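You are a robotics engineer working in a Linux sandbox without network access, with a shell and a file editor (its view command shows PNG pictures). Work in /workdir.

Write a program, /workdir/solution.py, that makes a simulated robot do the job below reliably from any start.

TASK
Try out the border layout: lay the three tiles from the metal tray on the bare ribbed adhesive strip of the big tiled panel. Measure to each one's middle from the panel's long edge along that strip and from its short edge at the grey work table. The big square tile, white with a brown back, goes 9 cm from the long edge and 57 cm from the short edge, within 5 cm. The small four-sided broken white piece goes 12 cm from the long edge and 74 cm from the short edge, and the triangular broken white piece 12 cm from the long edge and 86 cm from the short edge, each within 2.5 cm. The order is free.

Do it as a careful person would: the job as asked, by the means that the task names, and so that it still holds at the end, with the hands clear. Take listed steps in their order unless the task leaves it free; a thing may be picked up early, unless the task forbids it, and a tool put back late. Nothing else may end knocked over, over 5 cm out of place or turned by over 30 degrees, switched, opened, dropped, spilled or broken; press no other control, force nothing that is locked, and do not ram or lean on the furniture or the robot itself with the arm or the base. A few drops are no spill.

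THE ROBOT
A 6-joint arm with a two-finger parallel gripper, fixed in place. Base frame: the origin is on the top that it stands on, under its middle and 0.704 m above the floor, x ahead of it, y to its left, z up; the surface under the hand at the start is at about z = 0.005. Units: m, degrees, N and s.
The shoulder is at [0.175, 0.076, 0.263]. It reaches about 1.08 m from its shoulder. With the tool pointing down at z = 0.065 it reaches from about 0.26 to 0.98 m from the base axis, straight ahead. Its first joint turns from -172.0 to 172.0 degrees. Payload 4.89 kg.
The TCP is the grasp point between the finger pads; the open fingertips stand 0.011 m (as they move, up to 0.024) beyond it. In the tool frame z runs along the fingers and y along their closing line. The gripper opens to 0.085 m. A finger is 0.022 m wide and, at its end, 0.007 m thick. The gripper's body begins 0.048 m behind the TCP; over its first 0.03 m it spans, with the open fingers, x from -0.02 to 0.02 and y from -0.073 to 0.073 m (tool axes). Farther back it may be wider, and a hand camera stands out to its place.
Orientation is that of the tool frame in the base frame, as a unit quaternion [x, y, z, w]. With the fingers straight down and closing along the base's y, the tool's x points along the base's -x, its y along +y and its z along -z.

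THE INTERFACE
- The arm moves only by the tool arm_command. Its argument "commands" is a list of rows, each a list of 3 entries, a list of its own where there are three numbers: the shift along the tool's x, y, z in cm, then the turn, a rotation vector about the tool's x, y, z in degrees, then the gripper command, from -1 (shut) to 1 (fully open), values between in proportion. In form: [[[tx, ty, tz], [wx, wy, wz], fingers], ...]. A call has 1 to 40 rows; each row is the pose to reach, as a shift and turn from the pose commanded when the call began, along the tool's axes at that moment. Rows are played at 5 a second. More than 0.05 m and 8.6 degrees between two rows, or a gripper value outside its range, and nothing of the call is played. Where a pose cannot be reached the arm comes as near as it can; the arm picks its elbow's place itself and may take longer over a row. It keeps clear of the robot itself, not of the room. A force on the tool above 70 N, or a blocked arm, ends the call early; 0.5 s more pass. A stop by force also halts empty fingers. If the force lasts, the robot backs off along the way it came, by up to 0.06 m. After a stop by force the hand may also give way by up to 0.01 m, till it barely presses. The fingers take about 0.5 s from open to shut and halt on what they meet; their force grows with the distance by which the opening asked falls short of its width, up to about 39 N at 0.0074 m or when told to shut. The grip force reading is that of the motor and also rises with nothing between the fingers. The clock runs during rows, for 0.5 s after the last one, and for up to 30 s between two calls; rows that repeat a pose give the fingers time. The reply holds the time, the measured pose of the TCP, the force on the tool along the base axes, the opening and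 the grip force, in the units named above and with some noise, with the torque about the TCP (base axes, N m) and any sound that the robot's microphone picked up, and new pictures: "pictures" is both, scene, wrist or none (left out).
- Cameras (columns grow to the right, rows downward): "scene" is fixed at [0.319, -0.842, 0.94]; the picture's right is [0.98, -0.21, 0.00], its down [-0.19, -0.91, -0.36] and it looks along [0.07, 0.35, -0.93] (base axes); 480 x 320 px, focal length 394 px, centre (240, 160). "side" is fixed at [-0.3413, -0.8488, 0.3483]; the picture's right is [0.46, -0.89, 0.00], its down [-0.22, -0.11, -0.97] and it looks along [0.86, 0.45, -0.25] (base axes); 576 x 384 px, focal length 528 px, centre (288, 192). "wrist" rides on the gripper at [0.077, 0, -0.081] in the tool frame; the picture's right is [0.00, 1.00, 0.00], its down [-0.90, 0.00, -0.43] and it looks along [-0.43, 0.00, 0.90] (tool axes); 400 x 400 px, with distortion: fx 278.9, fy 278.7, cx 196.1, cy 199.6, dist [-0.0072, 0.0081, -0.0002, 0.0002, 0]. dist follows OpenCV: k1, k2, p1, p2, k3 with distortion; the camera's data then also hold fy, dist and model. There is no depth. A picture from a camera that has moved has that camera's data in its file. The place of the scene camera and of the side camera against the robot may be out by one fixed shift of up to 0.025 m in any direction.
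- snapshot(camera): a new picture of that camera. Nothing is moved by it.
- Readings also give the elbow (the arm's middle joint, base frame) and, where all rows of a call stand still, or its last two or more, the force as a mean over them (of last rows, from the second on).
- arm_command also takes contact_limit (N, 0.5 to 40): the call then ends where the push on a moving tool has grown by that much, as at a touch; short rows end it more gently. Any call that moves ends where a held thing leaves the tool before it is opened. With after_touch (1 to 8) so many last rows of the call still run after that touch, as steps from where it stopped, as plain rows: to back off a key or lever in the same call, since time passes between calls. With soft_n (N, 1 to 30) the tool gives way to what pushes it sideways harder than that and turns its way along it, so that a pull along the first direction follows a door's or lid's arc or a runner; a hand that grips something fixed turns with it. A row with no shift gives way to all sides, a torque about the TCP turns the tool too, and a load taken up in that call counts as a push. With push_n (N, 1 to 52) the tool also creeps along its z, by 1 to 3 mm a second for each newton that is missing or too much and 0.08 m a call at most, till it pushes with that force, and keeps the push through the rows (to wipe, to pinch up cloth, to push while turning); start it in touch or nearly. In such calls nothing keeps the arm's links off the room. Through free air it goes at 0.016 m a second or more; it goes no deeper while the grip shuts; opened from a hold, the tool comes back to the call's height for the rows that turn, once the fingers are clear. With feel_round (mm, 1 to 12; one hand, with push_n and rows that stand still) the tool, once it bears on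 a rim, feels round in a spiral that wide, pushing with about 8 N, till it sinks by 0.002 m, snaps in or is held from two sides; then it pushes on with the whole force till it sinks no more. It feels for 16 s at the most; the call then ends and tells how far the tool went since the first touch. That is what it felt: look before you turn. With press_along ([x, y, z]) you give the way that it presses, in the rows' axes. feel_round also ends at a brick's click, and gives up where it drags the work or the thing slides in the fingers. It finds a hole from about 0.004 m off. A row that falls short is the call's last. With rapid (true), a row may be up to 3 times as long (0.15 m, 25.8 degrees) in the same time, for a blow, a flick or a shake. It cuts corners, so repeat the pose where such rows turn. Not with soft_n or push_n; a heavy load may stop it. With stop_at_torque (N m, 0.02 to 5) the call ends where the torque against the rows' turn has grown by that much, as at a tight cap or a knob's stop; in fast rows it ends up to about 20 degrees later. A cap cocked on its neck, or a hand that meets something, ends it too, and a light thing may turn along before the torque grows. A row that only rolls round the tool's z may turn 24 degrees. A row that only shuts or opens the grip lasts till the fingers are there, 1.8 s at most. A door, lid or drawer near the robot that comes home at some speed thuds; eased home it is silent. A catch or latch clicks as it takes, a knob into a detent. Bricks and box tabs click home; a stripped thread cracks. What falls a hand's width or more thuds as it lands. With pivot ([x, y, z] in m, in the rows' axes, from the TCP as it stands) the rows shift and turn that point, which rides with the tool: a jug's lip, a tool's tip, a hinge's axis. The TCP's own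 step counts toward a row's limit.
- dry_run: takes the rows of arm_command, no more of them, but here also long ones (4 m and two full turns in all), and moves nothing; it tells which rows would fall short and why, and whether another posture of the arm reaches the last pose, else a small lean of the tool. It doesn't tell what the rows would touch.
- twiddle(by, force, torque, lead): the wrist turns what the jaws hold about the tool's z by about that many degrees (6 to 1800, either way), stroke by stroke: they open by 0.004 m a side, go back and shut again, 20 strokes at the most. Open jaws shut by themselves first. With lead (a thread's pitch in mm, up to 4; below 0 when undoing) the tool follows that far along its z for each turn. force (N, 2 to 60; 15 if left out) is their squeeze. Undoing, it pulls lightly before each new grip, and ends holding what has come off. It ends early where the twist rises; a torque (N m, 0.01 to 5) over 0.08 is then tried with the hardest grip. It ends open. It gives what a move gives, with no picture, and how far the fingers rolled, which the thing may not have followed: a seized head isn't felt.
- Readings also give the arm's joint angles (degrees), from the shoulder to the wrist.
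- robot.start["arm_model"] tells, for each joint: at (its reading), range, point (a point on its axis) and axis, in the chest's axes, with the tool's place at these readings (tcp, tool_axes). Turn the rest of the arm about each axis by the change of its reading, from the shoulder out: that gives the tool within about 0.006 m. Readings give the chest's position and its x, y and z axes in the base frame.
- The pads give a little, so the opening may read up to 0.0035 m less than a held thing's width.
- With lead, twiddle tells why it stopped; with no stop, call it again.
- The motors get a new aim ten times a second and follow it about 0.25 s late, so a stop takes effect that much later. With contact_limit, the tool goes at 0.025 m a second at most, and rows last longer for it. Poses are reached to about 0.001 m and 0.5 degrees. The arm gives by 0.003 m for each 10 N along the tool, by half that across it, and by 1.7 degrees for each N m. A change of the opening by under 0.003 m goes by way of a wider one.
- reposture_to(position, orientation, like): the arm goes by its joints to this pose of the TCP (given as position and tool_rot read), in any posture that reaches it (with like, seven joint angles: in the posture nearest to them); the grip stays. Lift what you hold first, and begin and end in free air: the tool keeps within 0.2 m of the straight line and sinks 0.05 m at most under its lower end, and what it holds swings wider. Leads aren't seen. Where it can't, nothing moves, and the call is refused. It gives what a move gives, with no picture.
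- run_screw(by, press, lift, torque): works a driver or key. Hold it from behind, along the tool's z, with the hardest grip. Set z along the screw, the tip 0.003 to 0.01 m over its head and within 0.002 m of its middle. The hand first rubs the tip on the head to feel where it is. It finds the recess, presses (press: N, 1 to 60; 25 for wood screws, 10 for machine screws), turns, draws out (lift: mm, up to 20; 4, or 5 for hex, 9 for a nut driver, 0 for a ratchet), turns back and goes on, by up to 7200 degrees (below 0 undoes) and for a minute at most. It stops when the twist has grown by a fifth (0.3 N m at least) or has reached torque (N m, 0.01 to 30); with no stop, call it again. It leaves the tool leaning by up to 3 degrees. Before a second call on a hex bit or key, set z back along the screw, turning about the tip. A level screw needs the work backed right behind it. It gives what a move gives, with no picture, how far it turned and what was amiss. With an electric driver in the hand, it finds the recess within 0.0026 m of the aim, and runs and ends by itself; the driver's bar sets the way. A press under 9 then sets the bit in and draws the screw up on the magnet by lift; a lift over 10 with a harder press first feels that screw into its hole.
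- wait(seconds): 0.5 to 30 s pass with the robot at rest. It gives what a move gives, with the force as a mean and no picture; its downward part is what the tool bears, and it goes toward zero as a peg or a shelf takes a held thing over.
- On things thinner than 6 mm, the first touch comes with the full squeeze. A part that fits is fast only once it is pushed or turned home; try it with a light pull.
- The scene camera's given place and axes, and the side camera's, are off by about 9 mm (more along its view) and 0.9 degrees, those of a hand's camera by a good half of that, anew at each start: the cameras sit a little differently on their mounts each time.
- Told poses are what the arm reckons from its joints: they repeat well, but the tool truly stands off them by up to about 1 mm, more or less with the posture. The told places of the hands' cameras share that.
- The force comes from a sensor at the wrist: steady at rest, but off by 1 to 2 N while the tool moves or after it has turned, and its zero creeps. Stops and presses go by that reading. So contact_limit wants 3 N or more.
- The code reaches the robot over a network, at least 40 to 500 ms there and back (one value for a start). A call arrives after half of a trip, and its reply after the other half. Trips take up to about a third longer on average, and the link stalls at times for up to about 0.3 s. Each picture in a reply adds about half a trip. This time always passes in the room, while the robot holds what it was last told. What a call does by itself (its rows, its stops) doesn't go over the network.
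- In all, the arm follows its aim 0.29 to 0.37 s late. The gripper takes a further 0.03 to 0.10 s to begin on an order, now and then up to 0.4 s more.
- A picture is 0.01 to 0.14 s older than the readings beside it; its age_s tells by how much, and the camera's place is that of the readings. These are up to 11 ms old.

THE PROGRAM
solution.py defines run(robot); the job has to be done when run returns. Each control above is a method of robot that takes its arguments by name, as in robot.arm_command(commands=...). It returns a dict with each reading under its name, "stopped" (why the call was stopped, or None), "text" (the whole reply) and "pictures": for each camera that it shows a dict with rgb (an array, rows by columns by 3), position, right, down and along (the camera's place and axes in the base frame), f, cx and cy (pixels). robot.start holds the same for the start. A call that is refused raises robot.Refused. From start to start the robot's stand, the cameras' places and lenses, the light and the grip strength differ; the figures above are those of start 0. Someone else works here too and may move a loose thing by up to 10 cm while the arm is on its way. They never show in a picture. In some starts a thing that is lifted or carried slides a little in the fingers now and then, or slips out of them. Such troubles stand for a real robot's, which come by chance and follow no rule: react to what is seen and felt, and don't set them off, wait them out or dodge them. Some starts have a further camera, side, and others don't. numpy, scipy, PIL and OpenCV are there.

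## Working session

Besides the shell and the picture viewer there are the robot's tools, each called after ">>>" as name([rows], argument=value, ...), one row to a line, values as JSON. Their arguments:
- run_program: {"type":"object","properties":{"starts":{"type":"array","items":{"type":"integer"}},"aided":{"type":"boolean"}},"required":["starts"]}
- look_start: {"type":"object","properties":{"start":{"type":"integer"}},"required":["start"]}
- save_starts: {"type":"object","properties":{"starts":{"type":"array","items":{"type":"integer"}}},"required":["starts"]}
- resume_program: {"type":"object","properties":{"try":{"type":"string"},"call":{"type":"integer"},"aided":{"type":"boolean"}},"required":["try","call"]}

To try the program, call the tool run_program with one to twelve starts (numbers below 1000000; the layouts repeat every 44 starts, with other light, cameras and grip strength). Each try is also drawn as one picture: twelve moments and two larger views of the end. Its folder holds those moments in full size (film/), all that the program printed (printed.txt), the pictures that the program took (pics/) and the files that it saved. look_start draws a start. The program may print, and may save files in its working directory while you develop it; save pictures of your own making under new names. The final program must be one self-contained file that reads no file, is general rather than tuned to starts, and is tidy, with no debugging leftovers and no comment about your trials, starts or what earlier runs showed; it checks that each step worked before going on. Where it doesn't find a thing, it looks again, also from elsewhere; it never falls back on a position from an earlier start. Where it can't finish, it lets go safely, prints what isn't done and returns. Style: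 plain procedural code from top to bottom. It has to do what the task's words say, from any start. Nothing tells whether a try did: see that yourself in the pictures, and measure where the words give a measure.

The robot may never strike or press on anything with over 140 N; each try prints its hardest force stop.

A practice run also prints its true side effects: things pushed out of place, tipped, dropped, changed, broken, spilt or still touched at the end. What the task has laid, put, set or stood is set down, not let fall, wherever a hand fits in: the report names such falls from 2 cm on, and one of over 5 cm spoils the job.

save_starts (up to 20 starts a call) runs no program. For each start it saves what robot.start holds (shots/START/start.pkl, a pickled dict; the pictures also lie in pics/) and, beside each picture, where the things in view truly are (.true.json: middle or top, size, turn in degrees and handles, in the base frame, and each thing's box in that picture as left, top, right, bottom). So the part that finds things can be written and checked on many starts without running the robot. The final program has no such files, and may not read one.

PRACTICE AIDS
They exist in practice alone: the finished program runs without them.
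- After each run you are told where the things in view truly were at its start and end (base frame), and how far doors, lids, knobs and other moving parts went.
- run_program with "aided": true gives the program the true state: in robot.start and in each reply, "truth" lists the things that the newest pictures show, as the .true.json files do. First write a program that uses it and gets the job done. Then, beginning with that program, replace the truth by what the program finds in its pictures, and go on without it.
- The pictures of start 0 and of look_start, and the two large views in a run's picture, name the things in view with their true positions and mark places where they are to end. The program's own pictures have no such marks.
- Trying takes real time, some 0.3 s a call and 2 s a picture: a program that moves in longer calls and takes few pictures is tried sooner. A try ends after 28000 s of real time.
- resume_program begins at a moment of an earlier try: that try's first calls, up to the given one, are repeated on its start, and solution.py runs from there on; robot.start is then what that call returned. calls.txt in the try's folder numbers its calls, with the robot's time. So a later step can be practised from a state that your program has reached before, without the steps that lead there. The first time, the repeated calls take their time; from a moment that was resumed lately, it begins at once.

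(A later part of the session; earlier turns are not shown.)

```bash
cd /workdir/dev; cat parts/00_head.py parts/10_pictures.py parts/20_find.py
```

```text
"""Lays the square tile and the two broken pieces from the tray on the panel's ribbed strip."""
import itertools

import cv2
import numpy as np
from scipy import ndimage
from scipy.optimize import least_squares
from scipy.spatial.transform import Rotation

UP = np.array([0.0, 0.0, 1.0])
DOWN = np.diag([-1.0, 1.0, -1.0])  # fingers straight down, closing along y
MID_YAW = -70.0  # the hand's turn about the vertical with the last joint near the middle of its range

CAMERA_PLACE, CAMERA_SLANT = np.array([0.077, 0.0, -0.081]), 25.5
MOST_ROWS = 40
FULL_OPENING = 0.085
FINGER_WIDTH = 0.022
TIP_OPEN, TIP_SHUT = 0.011, 0.024  # how far the fingertips stand beyond the TCP
TIP_CORNER = (0.0082, 0.010)  # tool x and z of the open fingertips' outline, as their camera sees it
HAND_PARTS = (  # hulls of the open hand that hide a part of its camera's picture (tool frame)
    ((0.009, 0.041, 0.011), (0.009, 0.052, 0.011), (0.013, 0.041, -0.028), (0.013, 0.066, -0.028)),
    ((0.016, 0.043, -0.028), (0.016, 0.073, -0.028), (0.016, 0.034, -0.044), (0.016, 0.073, -0.044)),
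    ((0.018, 0.000, -0.051), (0.018, 0.040, -0.051), (0.018, 0.000, -0.053)),
)

THICKNESS, GLAZE = 0.0076, 0.0012
TILE_SIDE = 0.199
TILE, QUAD, TRIANGLE = "square tile", "four-sided piece", "triangular piece"
OUTLINES = {  # corners about each one's middle, counter-clockwise seen from the white face
    TILE: np.array([[-1, -1], [1, -1], [1, 1], [-1, 1]]) * TILE_SIDE / 2,
    QUAD: np.array([[-0.035, -0.0172], [0.025, -0.0275], [0.035, 0.0178], [-0.025, 0.0275]]),
    TRIANGLE: np.array([[-0.0425, 0.030], [0.0228, -0.030], [0.0425, 0.030]]),
}
GOALS = {  # from the long edge, from the short edge, and the miss at which a tile is laid anew
    TILE: (0.09, 0.57, 0.032),
    QUAD: (0.12, 0.74, 0.015),
    TRIANGLE: (0.12, 0.86, 0.015),
}
RACK_SEAT, TRAY_RIM, RACK_TOP = 0.019, 0.027, 0.063  # heights above the panel
STRIP_WIDTH, RIB_HEIGHT = 0.215, 0.0044
ROUGH_PANEL_Z = 0.005
TCP_TO_FOOT = TILE_SIDE + TIP_SHUT - 0.037  # to the held tile's far edge, with the whole pads on it
HAND_ON_TILE = np.array([[-1.0, 0, 0], [0, 0, 1], [0, 1, 0]])  # the tool's axes in the held tile's

RIBBED = 2.2  # least ribbing() of the adhesive strip
SURE, LIKELY, POSSIBLE = 0.85, 0.76, 0.6  # levels of lying_score()
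MOST_MOVES = 12  # for each tile
DRAG = 0.025  # how far a hemmed-in piece is drawn clear


# ---------------------------------------------------------------- geometry

def turn(axis, degrees):
    return Rotation.from_euler(axis, degrees, degrees=True).as_matrix()


def turn_about(vector):
    return Rotation.from_rotvec(vector, degrees=True).as_matrix()


def unit(v):
    return v / np.maximum(np.linalg.norm(v, axis=-1, keepdims=True), 1e-12)


def bearing(v):
    return float(np.degrees(np.arctan2(v[1], v[0])))


def wrap(angle, period=360.0):
    return (angle + period / 2) % period - period / 2


def at_height(point, z):
    return np.array([point[0], point[1], z])


# ---------------------------------------------------------------- pictures

def project(view, points):
    """Pixels (column, row) of points given in the base frame."""
    c = (points - view["eye"]) @ view["axes"].T
    depth = np.maximum(c[..., 2], 1e-3)
    x, y = np.clip(c[..., 0] / depth, -3, 3), np.clip(c[..., 1] / depth, -3, 3)
    k1, k2, p1, p2, k3 = view["dist"]
    r2 = np.minimum(x * x + y * y, 1.5)
    gain = 1 + r2 * (k1 + r2 * (k2 + r2 * k3))
    u = x * gain + 2 * p1 * x * y + p2 * (r2 + 2 * x * x)
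    v = y * gain + p1 * (r2 + 2 * y * y) + 2 * p2 * x * y
    lens = view["lens"]
    return np.stack([lens[0, 0] * u + lens[0, 2], lens[1, 1] * v + lens[1, 2]], -1)


def rays_through(view, pixels):
    if pixels.size == 0:
        return np.zeros(pixels.shape[:-1] + (3,))
    xy = cv2.undistortPoints(pixels.reshape(-1, 1, 2).copy(), view["lens"], view["dist"])
    return xy.reshape(pixels.shape) @ view["axes"][:2] + view["axes"][2]


def on_level(view, pixels, z):
    """Where the rays through the pixels meet the level plane at height z."""
    rays = rays_through(view, pixels)
    return view["eye"] + rays * ((z - view["eye"][2]) / np.minimum(rays[..., 2], -0.02))[..., None]


def sample(image, pixels):
    return ndimage.map_coordinates(image, [pixels[..., 1], pixels[..., 0]], order=1, mode="nearest")


def in_sight(view, pixels):
    return sample(view["free"], pixels) > 0.5


def remounted(view, mount):
    """The hand camera's view, shifted and turned (tool axes) from the told place to the true one."""
    rotation = view["tool"][1]
    axes = view["axes"] @ turn_about(rotation @ mount[3:]).T
    return dict(view, eye=view["eye"] + rotation @ mount[:3], axes=axes)


def make_view(picture, tool=None, mount=None):
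    """A picture made ready for measuring. For the hand camera, tool is the hand's pose."""
    rgb = picture["rgb"].astype(np.float32)
    grey = cv2.GaussianBlur(rgb.mean(2), (0, 0), 0.6)
    free = np.zeros(grey.shape, np.float32)
    free[3:-3, 3:-3] = 1
    view = {
        "eye": np.array(picture["position"], float),
        "axes": unit(np.array([picture["right"], picture["down"], picture["along"]], float)),
        "lens": np.array([[picture["f"], 0, picture["cx"]],
                          [0, picture.get("fy", picture["f"]), picture["cy"]], [0, 0, 1.0]]),
        "dist": np.array(picture.get("dist", np.zeros(5)), float),
        "rgb": rgb, "grey": grey / max(np.percentile(grey, 85), 1.0), "free": free, "tool": tool,
    }
    if tool is not None:
        position, rotation = tool
        view = remounted(view, mount)
        for side, part in itertools.product((-1, 1), HAND_PARTS):
            points = np.array([[k * x, side * y, z] for x, y, z in part for k in (-1, 1)])
            pixels = project(view, points @ rotation.T + position).astype(np.int32)
            cv2.fillConvexPoly(free, cv2.convexHull(pixels), 0.0)
    return view


def along_edges(view, edges, shares):
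    """Pixels along edges [..., 2, 3], and the picture's direction to each edge's left."""
    points = edges[..., :1, :] + (edges[..., 1:, :] - edges[..., :1, :]) * shares[:, None]
    pixels = project(view, points)
    way = unit(pixels[..., -1:, :] - pixels[..., :1, :])
    return pixels, np.stack([way[..., 1], -way[..., 0]], -1)


def straight_edges(view, shortest):
    """Straight edges in a picture as pairs of pixels, with the brighter side on the left."""
    image = np.clip(view["grey"] * 170, 0, 255).astype(np.uint8)
    lines = cv2.createLineSegmentDetector(cv2.LSD_REFINE_STD, 1.0).detect(image)[0]
    lines = np.zeros((0, 2, 2)) if lines is None else lines.reshape(-1, 2, 2).astype(float)
    way = lines[:, 1] - lines[:, 0]
    left = unit(np.stack([way[:, 1], -way[:, 0]], -1))[:, None]
    pixels = lines[:, :1] + way[:, None] * np.linspace(0.1, 0.9, 7)[:, None]
    step = (sample(view["grey"], pixels + 1.5 * left) - sample(view["grey"], pixels - 1.5 * left)).mean(1)
    lines[step < 0] = lines[step < 0, ::-1]
    keep = (np.linalg.norm(way, axis=1) > shortest) & (in_sight(view, pixels).mean(1) > 0.6)
    return lines[keep], np.abs(step[keep])


def fit_edges(views, model, guess, spread, reaches=(5, 3, 2)):
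    """Adjust parameters till the model's edges lie on the brightness steps in the views.

    model(parameters, view) gives edges [n, 2, 3] and a weight for each; an edge of weight 1
    is known to be brighter on its left. spread tells how far each parameter may be off.
    """
    guess = np.array(guess, float)
    params, shares = guess, np.linspace(0.12, 0.88, 14)
    for reach in reaches:
        offsets = np.arange(-reach, reach + 0.01, 0.25)
        targets = []
        for view in views:
            edges, trust = model(params, view)
            pixels, left = along_edges(view, edges, shares)
            probes, across = pixels[:, :, None] + left[:, :, None] * offsets[:, None], left[:, :, None]
            step = sample(view["grey"], probes + across) - sample(view["grey"], probes - across)
            step = np.where(trust[:, None, None] == 1, step, np.abs(step))
            found = pixels + left * offsets[step.argmax(-1)][..., None]
            weight = np.sqrt(np.clip((step.max(-1) - 0.025) / 0.2, 0, 1)) * in_sight(view, found)
            targets.append((found, left, weight * trust[:, None]))

        def misses(x):
            out = [(x - guess) / spread]
            for view, (found, left, weight) in zip(views, targets):
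                pixels = along_edges(view, model(x, view)[0], shares)[0]
                out.append((((pixels - found) * left).sum(-1) * weight).ravel())
            return np.concatenate(out)

        params = least_squares(misses, params, x_scale=spread, loss="soft_l1", f_scale=0.4, max_nfev=12).x
    return params


def edge_steps(view, edges, gap=1.5, count=10):
    """By how much the picture is brighter left of the edges than right, and where that is seen."""
    pixels, left = along_edges(view, edges, np.linspace(0.1, 0.9, count))
    step = sample(view["grey"], pixels + gap * left) - sample(view["grey"], pixels - gap * left)
    return step, in_sight(view, pixels)


def as_told(points, view, mount):
    """The points that the camera at its told place would see as the true camera sees these."""
    true = remounted(view, mount)
    return (points - true["eye"]) @ true["axes"].T @ view["axes"] + view["eye"]


def fingertips_in(views, opening):
    """A view with only the open fingers dark, their tips' edges, and the camera's rough mount error."""
    position, rotation = views[0]["tool"]
    grey = np.minimum(np.max([view["grey"] for view in views], 0), 0.85)
    view = dict(views[0], grey=grey, free=np.ones_like(grey))
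    x, z = TIP_CORNER
    inner, outer = opening / 2, opening / 2 + 0.006
    tips = np.array([[[x, -outer, z], [x, -inner, z]], [[x, -inner, z], [-x, -inner, z]],
                     [[x, inner, z], [x, outer, z]], [[-x, inner, z], [x, inner, z]]])
    shifts = np.array(list(itertools.product(np.arange(-0.018, 0.0181, 0.0015), repeat=3)))
    steps = edge_steps(view, (tips - shifts[:, None, None]) @ rotation.T + position, gap=3.0, count=4)[0]
    shift = shifts[np.sqrt(np.clip(steps, 0, 1)).mean((1, 2)).argmax()]
    return view, tips @ rotation.T + position, np.r_[shift, np.zeros(3)]

# ---------------------------------------------------------------- the panel in pictures

def ribbing(view, line, inward):
    """How much more the brightness inside a border varies across it than along it."""
    pixels = project(view, line + np.multiply.outer(np.arange(0.02, 0.15, 0.003), inward)[:, None])
    grey = cv2.blur(sample(view["grey"], pixels), (3, 1))
    seen = ndimage.binary_erosion(in_sight(view, pixels), iterations=2)
    if seen.sum() < 50:
        return 0.0
    across, along = (np.median(np.abs(change)[seen]) for change in np.gradient(grey, 0.003, 0.01))
    return across / max(along, 1e-3)


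def long_edge_in(view, z):
    """The straight border between the ribbed strip and the black frame: a point on it and the way inward."""
    lines, strength = straight_edges(view, 25)
    best, best_score = None, 1.0
    for a, b in on_level(view, lines[strength > 0.15], z):
        way = unit(b - a)
        inward = np.cross(UP, way)
        line = (a + b) / 2 + np.outer(np.arange(-0.7, 0.7, 0.01), way)
        pixels = project(view, line + np.multiply.outer([-0.05, -0.008, 0.008, 0.03, 0.06], inward)[:, None])
        far, frame, *face = sample(view["grey"], pixels)
        face = np.min(face, 0)
        counts = in_sight(view, pixels[1:3]).all(0) & (frame < 0.5 * face) & (face > 0.3)
        score = np.sum(counts * np.clip(face - far, 0, 1))
        score *= np.clip((ribbing(view, line, inward) - RIBBED) / 2, 0, 1)
        if score > best_score:
            best, best_score = ((a + b) / 2, inward), score
    return best


def fit_long_edge(views, borders, opening):
    """The long edge in space and the hand camera's mount error, fitted to the edge and the fingertips.

    The first two views see the edge from different places, the others with the hand turned.
    """
    fingers, tips, mount = fingertips_in(views, opening)
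    inward = unit(borders[0][1] + borders[1][1])
    way = np.cross(UP, inward)
    sights = []
    for view, (point, normal) in zip(views, borders):
        line = np.cross(UP, normal)
        sights.append(point + line * ((view["eye"] - point) @ way) / (line @ way) - view["eye"])
    reach = np.linalg.solve(np.array([sights[0], -sights[1], way]).T, views[1]["eye"] - views[0]["eye"])
    start = remounted(views[0], mount)["eye"] + sights[0] * reach[0]

    def place(params):
        return start + inward * params[0] + UP * params[1], turn("z", params[2]) @ inward

    def model(params, view):
        point, normal = place(params)
        points = point + np.outer(np.linspace(0.24, -0.24, 7), np.cross(UP, normal))
        edges = tips if view is fingers else np.stack([points[:-1], points[1:]], 1)
        return as_told(edges, view, params[3:]), np.ones(len(edges))

    spread = np.array([0.02, 0.02, 5.0, 0.01, 0.01, 0.01, 1.0, 1.0, 1.0])
    params = fit_edges([fingers] + views, model, np.r_[np.zeros(3), mount], spread, reaches=(14, 6, 3, 2))
    for view in [fingers] + views:
        step, seen = edge_steps(view, model(params, view)[0], gap=2.5)
        if seen.sum() < 10 or np.percentile(step[seen], 30) < 0.1:
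            return None
    return place(params), params[3:]


def short_edge_in(view, point, inward):
    """The panel's corner: where, leftward along the strip, the bright face ends at the black frame."""
    way = np.cross(UP, inward)
    steps = (view["eye"] - point) @ way + np.arange(-0.22, 0.22, 0.001)
    pixels = project(view, point + steps[:, None, None] * way + np.outer(np.arange(0.04, 0.2, 0.004), inward))
    seen = in_sight(view, pixels)
    count = seen.sum(1)
    profile = (sample(view["grey"], pixels) * seen).sum(1) / np.maximum(count, 1)
    for i in range(25, len(steps) - 12):
        bright = profile[i - 25:i - 3].min()
        if count[i - 25:i + 12].min() >= 8 and bright > 0.4 and profile[i + 3:i + 9].max() < 0.45 * bright:
            drop = i + int(np.argmin(np.gradient(profile)[i - 3:i + 6])) - 3
            return point + way * steps[drop]
    return None


# ---------------------------------------------------------------- the tiles in pictures

def brown_view(view):
    """The view with the tiles' brown body black and all else white."""
    rgb = cv2.GaussianBlur(view["rgb"], (0, 0), 1.0)
    pale = rgb[(view["grey"] > 0.6) & (rgb.max(2) < 250)]
    white = np.median(pale, 0) if len(pale) else np.ones(3)
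    red, green, blue = np.moveaxis(rgb * white.mean() / white, 2, 0)
    redness = (red - np.maximum(green, blue)) / (red + 12)
    return dict(view, grey=(1 - np.clip((redness - 0.03) / 0.12, 0, 1) * (blue > 0.35 * red)).astype(np.float32))


def brown_borders(pose, view):
    """The square tile's edges, weighted 1 where they bound what the view sees of its brown body."""
    centre, axes = pose
    half = np.array([TILE_SIDE, TILE_SIDE, THICKNESS]) / 2
    eye = (view["eye"] - centre) @ axes
    faces = np.vstack([np.eye(3), -np.eye(3)])
    brown = [face[2] < 1 and face @ eye > abs(face @ half) for face in faces]
    edges, trust = [], []
    for face, shown in zip(faces, brown):
        for neighbour, also in zip(faces, brown):
            if face @ neighbour == 0 and face[2] < 1:
                way = np.cross(neighbour, face)
                edges.append([face + neighbour - way, face + neighbour + way])
                trust.append(float(shown and not also))
    edges = np.minimum(np.array(edges) * half, half - GLAZE * UP)
    return edges @ axes.T + centre, np.array(trust)


def standing_score(view, pose):
    """The share of the brown body's outline that is where this pose puts it."""
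    edges, trust = brown_borders(pose, view)
    step, seen = edge_steps(brown_view(view), edges, gap=2.5, count=20)
    weight = seen * (trust * np.linalg.norm(edges[:, 1] - edges[:, 0], axis=1))[:, None]
    return float((np.clip(step / 0.25, 0, 1) * weight).sum() / max(weight.sum(), 2.0))


def with_white_face(view, pose):
    """The pose, turned round if the view shows that its z points out of the brown back."""
    centre, axes = pose
    grid = np.stack(np.meshgrid(*[np.linspace(-0.07, 0.07, 9)] * 2, [0.0]), -1).reshape(-1, 3)
    pixels = project(view, grid @ axes.T + centre)
    whiteness = np.mean((sample(brown_view(view)["grey"], pixels) - 0.6) * in_sight(view, pixels))
    return pose if whiteness * ((view["eye"] - centre) @ axes[:, 2]) > 0 else (centre, axes @ turn("y", 180))


def fit_standing_tile(views, pose, spread=(0.01, 0.01, 0.01, 2.0, 3.0, 5.0)):
    """The upright tile's pose, refined; its z points out of the white face and its y down."""
    centre, axes = pose
    brown = [brown_view(view) for view in views]

    def place(params):
        return centre + params[:3], turn("z", params[5]) @ axes @ turn("XZ", params[3:5])

    params = np.zeros(6)
    for _ in range(2):
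        params = fit_edges(brown, lambda x, view: brown_borders(place(x), view), params, np.array(spread))
    return place(params)


def hanging_from(first, second):
    """The pose of the upright square tile that has these top corners."""
    way = unit(second - first)
    normal = unit(np.cross(UP, way))
    down = np.cross(normal, way)
    return (first + second + down * TILE_SIDE) / 2, np.stack([way, down, normal], 1)


def spot_standing_tile(view, panel_z):
    """A rough pose of the square tile upright in the rack, from its brown top edge."""
    brown = ((brown_view(view)["grey"] < 0.85) & (view["free"] > 0)).astype(np.uint8)
    brown = cv2.morphologyEx(brown, cv2.MORPH_CLOSE, np.ones((9, 9)))
    outlines = cv2.findContours(brown, cv2.RETR_EXTERNAL, cv2.CHAIN_APPROX_NONE)[0]
    best, best_score = None, 0.3
    for outline in sorted(outlines, key=len, reverse=True)[:6]:
        points = on_level(view, outline[::2, 0].astype(float), panel_z + RACK_SEAT + TILE_SIDE)
        misfit = np.abs(np.linalg.norm(points[:, None] - points, axis=-1) - TILE_SIDE)
        farness = np.linalg.norm((points[:, None] + points) / 2 - view["eye"], axis=-1)
        i, j = np.unravel_index(np.argmax(farness - 3 * misfit), misfit.shape)
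        if misfit[i, j] > 0.02 or farness[i, j] > 0.5:
            continue
        pose = with_white_face(view, hanging_from(points[i], points[j]))
        pose = fit_standing_tile([view], pose, (0.01, 0.01, 0.002, 0.5, 0.1, 5.0))
        score = standing_score(view, pose)
        if score > best_score:
            best, best_score = pose, score
    return best


def measure_standing_tile(views, rough):
    """The upright tile's pose that suits all views best; the first view leaves its corners' heights open."""
    centre, axes = rough
    corners = [centre + axes @ [side, -1, 0] * TILE_SIDE / 2 for side in (-1, 1)]
    best, best_score = None, 0.6
    for rises in itertools.product((0.0, 0.012, -0.012, -0.024), repeat=2):
        ends = [on_level(views[0], project(views[0], corner), corner[2] + up) for corner, up in zip(corners, rises)]
        pose = fit_standing_tile(views, hanging_from(*ends))
        score = min(standing_score(view, pose) for view in views)
        if score > best_score:
            best, best_score = pose, score
        if score > 0.92:
            break
    return best


def top_edges(name, centres, axes):
    """The white face's edges [..., n, 2, 3] for poses [..., 3] and [..., 3, 3]."""
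    corners = np.c_[OUTLINES[name], np.full(len(OUTLINES[name]), THICKNESS / 2)]
    corners = corners @ np.swapaxes(axes, -1, -2) + centres[..., None, :]
    return np.stack([corners, np.roll(corners, -1, -2)], -2)


def side_bands(view, edges, normals, shares):
    """Pixels along the top edges, the way inward, and how many pixels wide the side under each shows."""
    pixels, left = along_edges(view, edges, shares)
    lower = project(view, edges.mean(-2) - normals[..., None, :] * THICKNESS)
    return pixels, left, ((pixels.mean(-2) - lower) * left[..., 0, :]).sum(-1)


def lying_score(views, name, centres, axes, slack=0):
    """How well lying poses match (0 to 1): a plain pale face, with dark sides where these face a camera."""
    edges = top_edges(name, centres, axes)
    shares = np.linspace(0.1, 0.9, 6 if slack else 12)
    dark = dark_weight = faint = rough = rough_weight = 0.0
    for view in views:
        grey = view["grey"]
        pixels, left, width = side_bands(view, edges, axes[..., 2], shares)
        seen = in_sight(view, pixels)
        face = sample(grey, pixels + left * (2.0 + slack))
        darkest = cv2.erode(grey, np.ones((2 * slack + 1,) * 2))
        side = sample(darkest, pixels - left * np.clip(width / 2, 1.2, 9)[..., None, None])
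        facing = np.clip(width - 1.5, 0, 1)[..., None] * seen
        dark = dark + (facing * np.clip((0.85 - side / (face + 0.01)) / 0.3, 0, 1) * (face > 0.35)).mean(-1)
        dark_weight = dark_weight + facing.mean(-1)
        step = ndimage.uniform_filter1d(face - side, 3, mode="nearest")
        faint = np.maximum(faint, (seen * np.clip((np.abs(step) - 0.01) / 0.035, 0, 1)).mean(-1))
        middle = pixels.mean((-2, -3), keepdims=True)
        inner = middle + (pixels - middle) * np.resize([0.7, 0.4], len(shares))[:, None]
        relief = cv2.morphologyEx(grey, cv2.MORPH_GRADIENT, np.ones((3, 3)))
        seen = in_sight(view, inner)
        rough = rough + (seen * np.clip((sample(relief, inner) - 0.06) / 0.08, 0, 1)).mean((-1, -2))
        rough_weight = rough_weight + seen.mean((-1, -2))
    missing = np.clip(0.5 - dark_weight, 0, 1)
    per_edge = (dark + (0.1 + 0.8 * faint) * missing) / (dark_weight + missing)
    return 0.7 * per_edge.mean(-1) + 0.3 * per_edge.min(-1) - 0.8 * rough / np.maximum(rough_weight, 0.3)


def fit_lying(views, name, pose, lift=0.01, tilt=0.01):
    """A lying pose, refined. lift (m) and tilt (degrees) tell how far its height and slope may change."""
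    centre, axes = pose

    def place(params):
        return centre + params[:3], turn_about(params[3:]) @ axes

    def model(params, view):
        middle, turned = place(params)
        edges = top_edges(name, middle, turned)
        outward = np.cross(unit(edges[:, 1] - edges[:, 0]), turned[:, 2])
        facing = (unit(view["eye"] - edges.mean(1)) * outward).sum(1) > 0.06
        return edges, np.where(facing, 1.0, 0.5)

    return place(fit_edges(views, model, np.zeros(6), np.array([0.01, 0.01, lift, tilt, tilt, 10.0])))


def lying_guesses(view, name, levels, normals):
    """Poses that lay an edge of the outline on a strong edge of the picture, in each of the given planes."""
    lines, strength = straight_edges(view, 14)
    lines = lines[strength > 0.14]
    rays = rays_through(view, lines)[:, None, None]
    middles = np.stack([on_level(view, lines.mean(1), z) for z in levels], 1)[:, :, None]
    descent = np.minimum((rays * normals[:, None]).sum(-1), -0.02)
    reach = ((middles - view["eye"]) * normals).sum(-1)[..., None] / descent
    ends = (view["eye"] + rays * reach[..., None]).reshape(-1, 2, 3)
    normals = np.broadcast_to(normals, reach.shape[:3] + (3,)).reshape(-1, 3)
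    way = unit(ends[:, 1] - ends[:, 0])
    lengths = np.linalg.norm(ends[:, 1] - ends[:, 0], axis=1)
    frames = np.stack([way, np.cross(normals, way), normals], -1)
    centres, axes = [], []
    for edge in top_edges(name, np.zeros(3), np.eye(3)):
        share = lengths / np.linalg.norm(edge[1] - edge[0])
        fits = (share > 0.45) & (share < 1.15)
        turned = frames[fits] @ turn("z", -bearing(edge[1] - edge[0]))
        for end in (0, 1):
            centres.append(ends[fits, end] - turned @ edge[end])
            axes.append(turned)
    return np.concatenate(centres), np.concatenate(axes)


def find_lying(views, name, panel_z):
    """The pose of a tile that lies white side up, flat or propped on something, and its score."""
    slopes = [turn("yz", [tilt, way]) @ UP for tilt, count in ((8, 6), (16, 12), (25, 16))
              for way in np.arange(count) * 360 / count]
    best, best_score = None, 0.0
    for normals, top, tilt in (([UP], 0.022, 0.01), (slopes, 0.045, 5.0)):
        levels = panel_z + np.arange(0.004, top, 0.004)
        guesses = [lying_guesses(view, name, levels, np.array(normals)) for view in views]
        centres, axes = (np.concatenate(part) for part in zip(*guesses))
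        if not len(centres):
            continue
        scores = np.concatenate([lying_score(views, name, centres[i:i + 5000], axes[i:i + 5000], slack=2)
                                 for i in range(0, len(centres), 5000)])
        for _ in range(4):
            i = scores.argmax()
            if scores[i] < 0.45:
                break
            pose = fit_lying(views, name, (centres[i], axes[i]), tilt=tilt)
            score = float(lying_score(views, name, *pose))
            if score > best_score + 0.02 and pose[0][2] > panel_z - 0.006:
                best, best_score = pose, score
            scores[(np.linalg.norm(centres - centres[i], axis=1) < 0.01) & (axes[:, :, 0] @ axes[i, :, 0] > 0.9)] = 0
        if best_score > SURE:
            break
    if best is None:
        return None, 0.0
    level = fit_lying(views, name, (best[0], turn("z", bearing(best[1][:, 0]))))
    leaning = fit_lying(views, name, best, tilt=5.0)
    level_score, leaning_score = (float(lying_score(views, name, *pose)) for pose in (level, leaning))
    return (level, level_score) if level_score > leaning_score - 0.02 else (leaning, leaning_score)
```

```bash
cd /workdir/dev; cat parts/30_move.py; cat parts/50_run.py
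```

```text
# ---------------------------------------------------------------- moving

def hand_pose(job):
    return np.array(job["reply"]["position"], float), Rotation.from_quat(job["reply"]["tool_rot"]).as_matrix()


def hand_yaw(rotation):
    """The hand's turn about the vertical, counted within the range that the wrist allows."""
    r = rotation @ DOWN.T
    return wrap(np.degrees(np.arctan2(r[1, 0] - r[0, 1], r[0, 0] + r[1, 1])) - MID_YAW) + MID_YAW


def tip_length(opening):
    return TIP_SHUT - (TIP_SHUT - TIP_OPEN) * (opening / FULL_OPENING) ** 2


def rows_for(job, poses, step, swing):
    """Rows that lead through the poses, at most step (m) and swing (degrees) apart."""
    origin, axes = hand_pose(job)
    grip = float(np.clip(2 * job["opening"] / FULL_OPENING - 1, -1, 1))
    rows, position, rotation = [], origin, axes
    for goal, goal_rotation in poses:
        twist = Rotation.from_matrix(rotation.T @ goal_rotation).as_rotvec(degrees=True)
        count = max(1, int(np.ceil(max(np.linalg.norm(goal - position) / step, np.linalg.norm(twist) / swing))))
        for share in np.arange(1, count + 1) / count:
            shift = axes.T @ (position + (goal - position) * share - origin)
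            turned = Rotation.from_matrix(axes.T @ rotation) * Rotation.from_rotvec(twist * share, degrees=True)
            rows.append([(shift * 100).tolist(), turned.as_rotvec(degrees=True).tolist(), grip])
        position, rotation = goal, goal_rotation
    return rows


def move(job, poses, step=0.035, swing=7.0, settle=0, **options):
    """Lead the hand through the poses. False if it was stopped or fell short."""
    rows = rows_for(job, poses, step, swing)
    while len(rows) + settle > MOST_ROWS and (step < 0.04 or swing < 7.5):
        step, swing = min(step * 1.15, 0.045), min(swing * 1.15, 8.0)
        rows = rows_for(job, poses, step, swing)
    if len(rows) + settle > MOST_ROWS:
        half = len(poses) // 2
        return (half > 0 and move(job, poses[:half], step, swing, **options)
                and move(job, poses[half:], step, swing, settle, **options))
    job["reply"] = job["robot"].arm_command(commands=rows + rows[-1:] * settle, **options)
    return not job["reply"]["stopped"] and "out of reach" not in job["reply"]["text"]


def shift_by(job, offset, **options):
    position, rotation = hand_pose(job)
    return move(job, [(position + offset, rotation)], **options)


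def set_grip(job, opening):
    """Move the fingers and tell how wide they then stand."""
    job["opening"] = opening
    shift_by(job, np.zeros(3), settle=2)
    return job["reply"]["opening"]


def holds(job, width):
    return job["opening"] == 0 and -0.0045 < job["reply"]["opening"] - width < 0.006


def is_empty(job):
    return job["reply"]["opening"] < THICKNESS / 2


def reachable(job, poses):
    """Whether the arm can follow the poses without being fully stretched."""
    farther = [(position + unit(at_height(position, 0)) * 0.005, rotation) for position, rotation in poses]
    for step in (0.02, 0.04, 0.08, 2.0):
        rows = rows_for(job, farther, step, 45.0)
        if len(rows) <= MOST_ROWS:
            break
    return "short" not in job["robot"].dry_run(commands=rows)["text"]


def route(job, pose, height):
    """Poses that take the hand up to a height, across with the wrist unwound, and down to the pose."""
    position, rotation = hand_pose(job)
    goal, goal_rotation = pose
    begin, end = at_height(position, max(height, position[2])), at_height(goal, max(height, goal[2]))
    poses = [(begin, rotation)] if begin[2] > position[2] + 0.002 else []
    swing = hand_yaw(goal_rotation) - hand_yaw(rotation)
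    if abs(swing) > 120:
        poses.append(((begin + end) / 2, turn("z", hand_yaw(rotation) + swing / 2) @ DOWN))
    return poses + [(end, goal_rotation)] + ([pose] if end[2] > goal[2] + 0.002 else [])


def rise(job, height):
    """Take the hand straight up, and toward the base where the arm's length ends first."""
    for _ in range(4):
        position, rotation = hand_pose(job)
        if position[2] > height - 0.003 or move(job, [(at_height(position, height), rotation)], step=0.02):
            return True
        shift_by(job, UP * 0.01 - unit(at_height(position, 0)) * 0.03, step=0.015)
    return False


def travel(job, pose, **options):
    """Take the empty hand to a pose, high over everything, swinging aside first if the elbow needs room."""
    rise(job, job["clear"])
    direct = route(job, pose, job["clear"])
    position, rotation = hand_pose(job)
    swings = (turn("z", angle) for angle in (bearing(pose[0]) - bearing(position), 20, -20))
    ways = [direct] + [[(swing @ position, rotation)] + direct for swing in swings]
    return move(job, next((way for way in ways if reachable(job, way)), direct), **options)


def wrist_view(job):
    return make_view(job["reply"]["pictures"]["wrist"], hand_pose(job), job["mount"])


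def view_from(job, pose):
    """Go to a pose with the hand open and take a picture."""
    rise(job, job["clear"])
    job["opening"] = FULL_OPENING
    if not travel(job, pose, settle=3, pictures="wrist"):
        shift_by(job, np.zeros(3), settle=1, pictures="wrist")
    return wrist_view(job)


def looking_at(target, heading, slant, distance):
    """The hand's pose that has its camera look at a target, slanted from the vertical toward a heading."""
    rotation = turn("z", heading) @ turn("y", CAMERA_SLANT - slant - 7) @ DOWN
    eye = target + turn("z", heading) @ turn("y", -slant) @ UP * distance
    return eye - rotation @ CAMERA_PLACE, rotation



# ---------------------------------------------------------------- the job

def bring_home(job, name):
    """Look at a lying tile and move it till it is seen at its goal. Gives its pose there.

    After three moves it gives up for now, since another tile may be in the way.
    """
    for turns_left in (3, 2, 1, 0):
        pose, views = look_for_lying(job, name, search_places(job, name))
        if pose is None:
            job["moves"][name] += MOST_MOVES // 2
            return None
        job["last"][name] = pose[0]
        if is_home(job, name, pose):
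            return pose
        if turns_left:
            job["moves"][name] += 1
            if name == TILE:
                align_square_tile(job, pose)
            else:
                lay_piece(job, name, pose, views)
            rise(job, job["clear"])
    return None


def check_border(job, laid):
    """Look over the whole row from well above, and strike out the tiles that are no longer in place."""
    view = view_from(job, looking_at(on_panel(job, 0.11, 0.69), bearing(job["frame"][:, 0]) - 20, 30, 0.38))
    for name in [name for name, pose in laid.items() if not still_there(view, name, pose)]:
        del laid[name]


def lay_border(job, laid):
    """Lay all three tiles; laid gets the pose of each one that is seen at its place."""
    if not measure_panel(job):
        print("The panel's edges were not found.")
        return
    lay_square_tile(job)
    job["clear"] = job["corner"][2] + RACK_TOP + 0.045
    for rounds_left in range(5, -1, -1):
        for name in GOALS:
            if name not in laid and job["moves"][name] < MOST_MOVES:
                pose = bring_home(job, name)
                if pose is not None:
                    laid[name] = pose
        if rounds_left:
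            check_border(job, laid)
        if all(name in laid or job["moves"][name] >= MOST_MOVES for name in GOALS):
            return


def run(robot):
    job = {"robot": robot, "reply": robot.start, "opening": FULL_OPENING, "failed": [], "last": {},
           "moves": dict.fromkeys(GOALS, 0), "clear": ROUGH_PANEL_Z + RACK_SEAT + TILE_SIDE + 0.032}
    laid = {}
    try:
        lay_border(job, laid)
    except robot.Refused as refusal:
        print(f"The robot refused a move: {refusal}")
    rise(job, job["clear"])
    for name in GOALS:
        if name not in laid:
            print(f"Not done: the {name} does not lie at its place.")
```

```bash
cd /workdir/dev; cat parts/40_steps.py
```

```text
# ---------------------------------------------------------------- measuring the panel

def on_panel(job, across, along, height=0.0):
    """The point that far from the long edge, from the short edge and above the adhesive."""
    return job["corner"] + job["frame"] @ np.array([across, -along, height])


def panel_measures(job, point):
    return (point - job["corner"]) @ job["frame"] * [1, -1, 1]


def over_edge(edge, along, across, yaw=0.0):
    """The hand's pose with its camera over the long edge, placed from the edge's point nearest to the base."""
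    point, inward = edge
    way = np.cross(UP, inward)
    eye = point - way * (point @ way + along) + inward * across + UP * 0.335
    rotation = turn("z", bearing(inward) + yaw) @ DOWN
    return eye - rotation @ CAMERA_PLACE, rotation


def rough_long_edge(job):
    """The long edge as the scene camera sees it or, failing that, the hand camera on a sweep."""
    picture = job["robot"].snapshot(camera="scene")["pictures"]["scene"]
    border = long_edge_in(make_view(picture), ROUGH_PANEL_Z)
    for heading in (-70, -45, -95):
        if border is None:
            view = view_from(job, (turn("z", heading) @ [0.6, 0, job["clear"]], DOWN))
            border = long_edge_in(view, ROUGH_PANEL_Z)
    return border


def measure_long_edge(job, along):
    """Look at the long edge from beside and from above; the same pictures settle the hand camera's mount."""
    job["mount"] = np.zeros(6)
    borders, views = [rough_long_edge(job)], []
    for across in (-0.17, 0.02):
        if borders[-1] is None:
            return None
        views.append(view_from(job, over_edge(borders[-1], along, across)))
        borders.append(long_edge_in(views[-1], ROUGH_PANEL_Z))
    if borders[-1] is None or (views[1]["eye"] - views[0]["eye"]) @ borders[-1][1] < 0.1:
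        return None
    views += [view_from(job, over_edge(borders[-1], along, 0.02, yaw)) for yaw in (-90, -170)]
    fit = fit_long_edge(views, borders[1:], job["reply"]["opening"])
    if fit is None:
        return None
    edge, job["mount"] = fit
    return edge


def measure_panel(job):
    """Find the corner of the long and the short edge, and the panel's axes."""
    for along in (0.62, 0.68, 0.56):
        edge = measure_long_edge(job, along)
        if edge is None:
            continue
        for along, across in ((0.13, 0.12), (0.3, 0.1), (0.0, 0.17)):
            corner = short_edge_in(view_from(job, over_edge(edge, along, across)), *edge)
            if corner is not None:
                job["corner"], job["frame"] = corner + UP * RIB_HEIGHT, turn("z", bearing(edge[1]))
                return True
    return False


# ---------------------------------------------------------------- looking for the tiles

def look_for_standing_tile(job, place):
    """The upright tile's pose, from a view of its face and one along its edge, at or around a place."""
    heading = bearing(job["frame"][:, 0])
    across, along, _ = panel_measures(job, place)
    for inward, onward in ((0, 0), (0.04, 0.02), (0, -0.13), (0, 0.12)):
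        target = on_panel(job, across + inward, along + onward, RACK_SEAT + TILE_SIDE)
        face = view_from(job, looking_at(target, heading - 90, 40, 0.26))
        pose = spot_standing_tile(face, job["corner"][2])
        if pose is None:
            continue
        edgewise = wrap(bearing(pose[1][:, 0]) - heading, 180) + heading
        edge = view_from(job, looking_at(pose[0] + UP * 0.03, edgewise, 47, 0.25))
        pose = measure_standing_tile([face, edge], pose)
        if pose is not None:
            return pose
    return None


def look_for_lying(job, name, places):
    """A lying tile's pose and the views that show it, looking at each place from several sides."""
    heading = bearing(job["frame"][:, 0])
    slant, distance, near = (42, 0.34, 0.09) if name == TILE else (35, 0.25, 0.06)
    places = list(places)
    for _ in range(len(places) + 4):
        if not places:
            break
        target = at_height(places.pop(0), job["corner"][2] + 0.012)
        views, pose, score = [], None, 0.0
        for choices in ((35, 15, -10, -35, -60), (-135, -115, -95), (-50, -75), (-190, -160)):
            stands = (looking_at(target, heading + side, slant, distance) for side in choices)
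            stand = next((s for s in stands if reachable(job, route(job, s, 0.0))), None)
            if stand is None:
                continue
            views.append(view_from(job, stand))
            if len(views) >= 2:
                pose, score = find_lying(views, name, job["corner"][2])
                if not POSSIBLE < score < SURE:
                    break
        if score > POSSIBLE and np.linalg.norm(pose[0] - target) > near:
            places.insert(0 if score > LIKELY else len(places), pose[0])
        elif score > LIKELY:
            return pose, views
    return None, []


def still_there(view, name, pose):
    """Whether a view shows the tile where it was measured."""
    checked = fit_lying([view], name, pose, lift=0.0001)
    return lying_score([view], name, *checked) > 0.55 and np.linalg.norm(checked[0] - pose[0]) < 0.008


def search_places(job, name):
    """Where to look for a lying tile: where it was last, then over the tray and the strip."""
    grid = [on_panel(job, across, along) for across in (0.38, 0.14) for along in (0.4, 0.6, 0.8)]
    last = job["last"].get(name, grid[1])
    return [last] + sorted(grid, key=lambda place: np.linalg.norm(place - last))


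def lies_flat(job, pose):
    """Whether a tile lies on the adhesive with its whole back."""
    return pose[1][2, 2] > np.cos(np.radians(4)) and panel_measures(job, pose[0])[2] < THICKNESS / 2 + 0.003


def askew_of(job, pose):
    """The square tile's turn against the panel's edges; 0 if it is slight."""
    askew = wrap(bearing(pose[1][:, 0]) - bearing(job["frame"][:, 0]), 90)
    return askew if abs(askew) > 8 else 0.0


def is_home(job, name, pose):
    """Whether a tile lies at its goal. The first moves aim closer than the later ones need."""
    across, along, _ = panel_measures(job, pose[0])
    miss = np.hypot(across - GOALS[name][0], along - GOALS[name][1])
    if name == TILE and job["moves"][name] < 6 and askew_of(job, pose):
        return False
    return lies_flat(job, pose) and miss < (GOALS[name][2] if job["moves"][name] > 1 else 0.012)


# ---------------------------------------------------------------- the square tile

def take_from_rack(job, pose):
    """Grip the middle of the upright tile's top edge and lift it. Gives the hand's skew in the tile's plane."""
    lift = UP * (RACK_TOP - RACK_SEAT + 0.017)

    def grip_pose(tile, skew, above):
        centre, axes = tile
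        return centre - axes[:, 1] * (TCP_TO_FOOT - TILE_SIDE / 2) + above, axes @ HAND_ON_TILE @ turn("y", skew)

    side = np.sign(pose[1][:, 0] @ at_height(pose[0], 0))
    skew = next((side * s for s in (0, -5, -9, -12, -15, -18)
                 if reachable(job, route(job, grip_pose(pose, side * s, lift), 0.0))), None)
    if skew is None:
        return None
    view = view_from(job, grip_pose(pose, skew, UP * 0.05))
    checked = fit_standing_tile([view], pose, (0.001, 0.001, 0.0001, 0.1, 0.01, 1.0))
    if standing_score(view, checked) < 0.45 or np.linalg.norm(checked[0] - pose[0]) > 0.008:
        return None
    job["opening"] = 0.05
    if not move(job, [grip_pose(checked, skew, 0.0)], step=0.005, contact_limit=6, settle=1):
        return None
    set_grip(job, 0.018)
    set_grip(job, 0.0)
    if not holds(job, THICKNESS):
        set_grip(job, 0.05)
        return None
    shift_by(job, lift, step=0.008)
    return skew if holds(job, THICKNESS) else None


def laying_pose(job, skew, along, height, slope, yaw=0.0):
    """The hand's pose with the tile's far edge at a height over the strip and the tile sloping up to the hand.

    With no slope and no yaw the fingertips are just outside the panel's long edge, so they are free to open.
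    """
    axes = job["frame"] @ turn("z", yaw) @ turn("y", slope) @ turn("z", -90)
    spare = 0.005 + FINGER_WIDTH / 2 * abs(np.sin(np.radians(skew)))
    foot = on_panel(job, TCP_TO_FOOT - TIP_SHUT - spare, along, THICKNESS / 2 + height)
    return foot - axes[:, 1] * TCP_TO_FOOT, axes @ HAND_ON_TILE @ turn("y", skew)


def plan_swing(job, skew):
    """Poses that carry the hanging tile over the strip and swing it nearly level, where the elbow has room."""
    position, rotation = hand_pose(job)
    _, along, height = panel_measures(job, position)
    over_strip = (on_panel(job, 0.16, along, height), rotation)
    yaw = hand_yaw(rotation) - hand_yaw(laying_pose(job, skew, along, 0.0, 90)[1])
    stages = ((0.055, 70, 0.9), (0.035, 55, 0.55), (0.025, 40, 0.25), (0.02, 25, 0.05), (0.015, 8, 0.0))
    for along in GOALS[TILE][1] + np.arange(0.08, 0.33, 0.04):
        poses = [laying_pose(job, skew, along, above, slope, yaw * share) for above, slope, share in stages]
        nearer = [(position + job["frame"][:, 1] * 0.02, rotation) for position, rotation in poses]
        if reachable(job, [over_strip] + nearer) and reachable(job, [over_strip] + poses):
            return [over_strip] + poses
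    return None


def lower_tile(job, skew):
    """Set the far edge on the adhesive, then lower the near edge till the panel bears the tile."""
    stages = ((0.015, 7, {"step": 0.025, "swing": 3, "settle": 1}),
              (-0.004, 7, {"step": 0.002, "contact_limit": 4}),
              (0.0, 1.5, {"step": 0.004, "swing": 1, "settle": 1}),
              (-0.004, 0.5, {"step": 0.001, "swing": 0.2, "contact_limit": 6}))
    for height, slope, options in stages:
        if not is_empty(job):
            move(job, [laying_pose(job, skew, GOALS[TILE][1], height, slope)], **options)


def leave_tile(job, swing):
    """Let go, draw the hand off the tile's edge and stand it upright by the way it came."""
    set_grip(job, 0.02)
    shift_by(job, hand_pose(job)[1][:, 2] * -0.05, step=0.008)
    position, rotation = hand_pose(job)
    if rotation[2, 2] > -0.9:
        across, _, height = panel_measures(job, position)
        aside = on_panel(job, across, panel_measures(job, swing[-1][0])[1], height + 0.027)
        move(job, [(aside, rotation)] + [pose for pose in swing[:0:-1] if pose[0][2] > aside[2]] + swing[:1])


def lay_square_tile(job):
    """Take the square tile from the rack and lay it at the long edge, for as long as it is found upright."""
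    place = on_panel(job, 0.39, 0.72)
    for _ in range(7):
        pose = look_for_standing_tile(job, place)
        if pose is None:
            return
        place = job["last"][TILE] = pose[0]
        for name in (QUAD, TRIANGLE):
            job["last"].setdefault(name, pose[0] + pose[1][:, 2] * 0.135 - job["frame"][:, 0] * 0.04)
        skew = take_from_rack(job, pose)
        if skew is None:
            continue
        swing = plan_swing(job, skew)
        if swing is not None and move(job, swing, step=0.025, swing=6):
            lower_tile(job, skew)
        elif not is_empty(job):
            shift_by(job, UP * -0.09, step=0.003, contact_limit=6)
        position, rotation = hand_pose(job)
        place = job["last"][TILE] = position + rotation[:, 2] * (TCP_TO_FOOT - TILE_SIDE / 2)
        leave_tile(job, swing)
        if rotation[2, 2] > -0.8:
            return


def push_tile(job, pose, way, distance, spin=0.0):
    """Slide the lying tile with both open fingertips: straight on, or round a bend that turns it by spin."""
    centre, axes = pose
    left = np.cross(UP, way) * np.sign(spin)
    touch = centre - way * (TILE_SIDE / 2 + FINGER_WIDTH / 2 - 0.002) - left * 0.04
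    begin = touch - way * 0.018
    rotation = turn("z", wrap(bearing(way) - MID_YAW, 180) + MID_YAW) @ DOWN
    underside = max(centre[2] - (touch - centre) @ axes[:, 2] / axes[2, 2] - THICKNESS / 2 - job["corner"][2], 0.0)
    lowest = max([underside - 0.006] + [top + 0.002 for top in (TRAY_RIM, RACK_TOP) if underside > top - 0.004])
    level = job["corner"][2] + TIP_OPEN
    job["opening"] = FULL_OPENING
    if not travel(job, (at_height(begin, level + underside + 0.025), rotation)):
        return False
    if not move(job, [(at_height(begin, level + max(lowest, -0.002)), rotation)], step=0.003, contact_limit=4):
        shift_by(job, UP * 0.0015)
    z = hand_pose(job)[0][2]
    if z > level + underside + THICKNESS - 0.0005:
        return False
    pivot = centre + left * 0.085
    bends = [turn("z", angle) for angle in np.linspace(0, spin, 1 + int(abs(spin) / 6))]
    stroke = [(at_height(pivot + bend @ (touch - pivot) + way * distance, z), bend @ rotation) for bend in bends]
    arrived = move(job, stroke, step=0.003, contact_limit=22, settle=1)
    shift_by(job, bends[-1] @ way * -0.008, step=0.004, contact_limit=8)
    return arrived


def align_square_tile(job, pose):
    """Push the lying tile onto the strip, square to it, or toward its goal, whichever is due first."""
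    across, along, _ = panel_measures(job, pose[0])
    inward, leftward = GOALS[TILE][0] - across, along - GOALS[TILE][1]
    askew = askew_of(job, pose)
    if inward < -0.05 or (not askew and (abs(inward) > abs(leftward) or not lies_flat(job, pose))):
        way, distance, spin = job["frame"][:, 0] * np.sign(inward), abs(inward), 0.0
    else:
        way, distance, spin = job["frame"][:, 1] * np.sign(leftward), 0.0 if askew else abs(leftward), -askew
    way = turn("z", askew) @ way
    if push_tile(job, pose, way, min(distance, 0.12) if askew else distance, spin):
        job["last"][TILE] = hand_pose(job)[0] + way * (TILE_SIDE / 2 + FINGER_WIDTH)


# ---------------------------------------------------------------- the broken pieces

def grips_on(name):
    """Grips from a side to the side or corner opposite it: middle, heading of the closing line, width."""
    corners = np.c_[OUTLINES[name], np.zeros(len(OUTLINES[name]))]
    grips = []
    for a, b in zip(corners, np.roll(corners, -1, 0)):
        way = unit(b - a)
        inward = np.cross(UP, way)
        depth = (corners - a) @ inward
        opposite = corners[depth > depth.max() - 0.003]
        centre = corners.mean(0)
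        if len(opposite) == 1:
            centre = opposite[0] + way * np.clip((centre - opposite[0]) @ way, -0.003, 0.003)
        middle = centre + inward * (depth.max() / 2 - (centre - a) @ inward)
        if depth.max() < FULL_OPENING - 0.015 and all(abs(wrap(bearing(inward) - g[1], 180)) > 5 for g in grips):
            grips.append((middle, bearing(inward), float(depth.max())))
    return grips


def rack_at(views, points):
    """Whether something black and solid may stand at one of the points: it is so in every view that sees it."""
    black = seen = 0
    for view in views:
        pixels = project(view, points)
        solid = cv2.morphologyEx(view["grey"], cv2.MORPH_CLOSE, np.ones((7, 7)))
        seen = seen + in_sight(view, pixels).astype(int)
        black = black + (in_sight(view, pixels) & (sample(solid, pixels) < 0.3))
    return bool(np.any((black == seen) & (seen > 0)))


def grip_cost(views, centre, rotation, width):
    """How cluttered the places look where the fingers would come down."""
    grid = np.stack(np.meshgrid(np.linspace(-0.012, 0.012, 9), np.linspace(0.008, 0.02, 7), [0.0]), -1).reshape(-1, 3)
    spots = centre + np.vstack([(grid + [0, width / 2, 0]) * side for side in (-1, 1)]) @ rotation.T
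    relief = []
    for view in views:
        pixels = project(view, spots)
        change = sample(cv2.morphologyEx(view["grey"], cv2.MORPH_GRADIENT, np.ones((3, 3))), pixels)
        relief.extend(change[in_sight(view, pixels)] > 0.12)
    knuckles = centre + (spots - centre) * 1.3 + UP * 0.035
    return float(np.mean(relief or [0.5])) + rack_at(views, np.vstack([spots + UP * 0.015, knuckles]))


def plan_grip(job, name, pose, views):
    """The best grip that has failed least at this place: its number, middle, the hand's orientation and the width."""
    centre, axes = pose
    failed = [number for number, place in job["failed"] if np.linalg.norm(place - centre) < 0.008]
    plans = []
    for number, (middle, heading, width) in enumerate(grips_on(name)):
        rotation = min((axes @ turn("z", heading + side) @ DOWN for side in (-90, 90)),
                       key=lambda r: abs(hand_yaw(r) - MID_YAW - 20))
        middle = centre + axes @ middle
        cost = grip_cost(views, middle, rotation, width) + 0.6 * failed.count(number) + 5 * width
        plans.append((cost, number, middle, rotation, width))
    return min(plans, key=lambda plan: plan[0])[1:]


def blocked_side(job):
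    """Lean lightly on what has stopped the fingers. Gives the way along the closing line toward it."""
    rotation = hand_pose(job)[1]
    shift_by(job, rotation[:, 2] * -0.003, settle=1)
    free = np.array(job["reply"]["wrist_torque"])
    shift_by(job, rotation[:, 2] * 0.0065, step=0.001, settle=1)
    twist = (job["reply"]["wrist_torque"] - free) @ rotation[:, 0]
    return rotation[:, 1] * (-1.0 if twist > 0 else 1.0)


def drag_piece(job, name, pose, rotation, way):
    """Press on a piece with the fingertips and draw it away from what it lies against."""
    centre, axes = pose
    normal = axes[:, 2]
    job["opening"] = 0.008
    top = centre + axes[:, :2] @ OUTLINES[name].mean(0) + normal * (THICKNESS / 2 + TIP_SHUT)
    if not move(job, [(top + normal * 0.012, rotation)], step=0.012):
        return
    if not move(job, [(top - normal * 0.005, rotation)], step=0.0012, contact_limit=4):
        shift_by(job, way * DRAG, step=0.003, push_n=6, settle=1)
        job["last"][name] = centre + way * DRAG


def grip_piece(job, name, pose, views):
    """Grip a lying piece by its sides. Gives its width and where its middle is in the tool frame."""
    number, middle, rotation, width = plan_grip(job, name, pose, views)
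    normal = pose[1][:, 2]
    over = (middle + normal * 0.085 + rotation[:, 0] * 0.02, rotation)
    job["failed"].append((number, pose[0]))
    view = view_from(job, over)
    if not still_there(view, name, pose):
        return None
    offset = (pose[0] - middle) @ rotation + UP * (tip_length(width) + 0.001 - THICKNESS / 2)
    middle = middle + fit_lying(views + [view], name, pose)[0] - pose[0]
    job["opening"] = opening = width + 0.016
    floor = middle + normal * (tip_length(opening) - THICKNESS / 2)
    if not move(job, [(floor + normal * 0.055, rotation)], step=0.02):
        return None
    if move(job, [(floor + normal * 0.012, rotation)], step=0.005, contact_limit=5):
        move(job, [(floor - normal * 0.003, rotation)], step=0.0012, contact_limit=4)
    above = (hand_pose(job)[0] - floor) @ normal
    if above > 0.005:
        side = blocked_side(job)
        shift_by(job, normal * 0.02, step=0.01)
        if still_there(view_from(job, over), name, pose):
            drag_piece(job, name, pose, rotation, -side)
        return None
    shift_by(job, normal * max(tip_length(width) - tip_length(opening) + 0.0008 - max(above - 0.002, 0), 0.0005))
    set_grip(job, 0.0)
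    if not holds(job, width):
        set_grip(job, opening)
        return None
    job["failed"].pop()
    return width, offset


def carry_poses(job, name, offset, views):
    """The way from the grip to just over the piece's goal: up, across the tray's rim, then low along the strip."""
    position, rotation = hand_pose(job)
    across, along, height = panel_measures(job, position)
    hang = offset[2] + THICKNESS / 2
    goal_across, goal_along, _ = GOALS[name]
    lane = np.array([on_panel(job, x, along + y, TRAY_RIM + 0.018) for y in np.arange(-0.05, 0.051, 0.004)
                     for x in np.arange(STRIP_WIDTH, max(across, STRIP_WIDTH) + 0.04, 0.004)])
    over = RACK_TOP if rack_at(views, lane) else TRAY_RIM
    low = hang + THICKNESS + 0.016
    high = max(hang + over + 0.016, height + 0.02) if across > STRIP_WIDTH - 0.03 else low
    level = turn("z", hand_yaw(rotation)) @ DOWN
    start = [(on_panel(job, across, along, high), rotation), (on_panel(job, across, along, high), level),
             (on_panel(job, min(across, STRIP_WIDTH - 0.03), along, high), level)]
    goal = on_panel(job, goal_across, goal_along, THICKNESS / 2)
    sideways = np.cross(unit(at_height(goal, 0)), UP)
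    for lean in (0, 3, 6):
        for spin in (0, 35, -35, 70, -70):
            turned = turn_about(sideways * lean) @ turn("z", spin) @ level
            end = goal - turned @ offset
            poses = start + [(end + UP * (low - hang), turned), (end, turned)]
            if reachable(job, poses):
                return poses
    return None


def lay_piece(job, name, pose, views):
    """Carry a broken piece to its goal and set it down by touch."""
    grip = grip_piece(job, name, pose, views)
    if grip is None:
        return
    width, offset = grip
    poses = carry_poses(job, name, offset, views)
    if poses is not None:
        for leg, step in ((poses[:2], 0.01), (poses[2:3], 0.018), (poses[3:4], 0.018)):
            begin = hand_pose(job)[0]
            if not move(job, leg, step=step, swing=5) or not holds(job, width):
                break
        position, rotation = hand_pose(job)
        job["last"][name] = position + rotation @ offset
        if is_empty(job):
            job["last"][name] += unit(begin - position) * min(0.05, np.linalg.norm(begin - position))
            return
        rest = at_height(position, poses[-1][0][2])
        move(job, [(rest - UP * 0.006, rotation)], step=0.0013, contact_limit=4)
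        if hand_pose(job)[0][2] > rest[2] + 0.003:
            move(job, [(rest - UP * 0.003, rotation)], step=0.0008, contact_limit=5)
    set_grip(job, width + 0.014)
```

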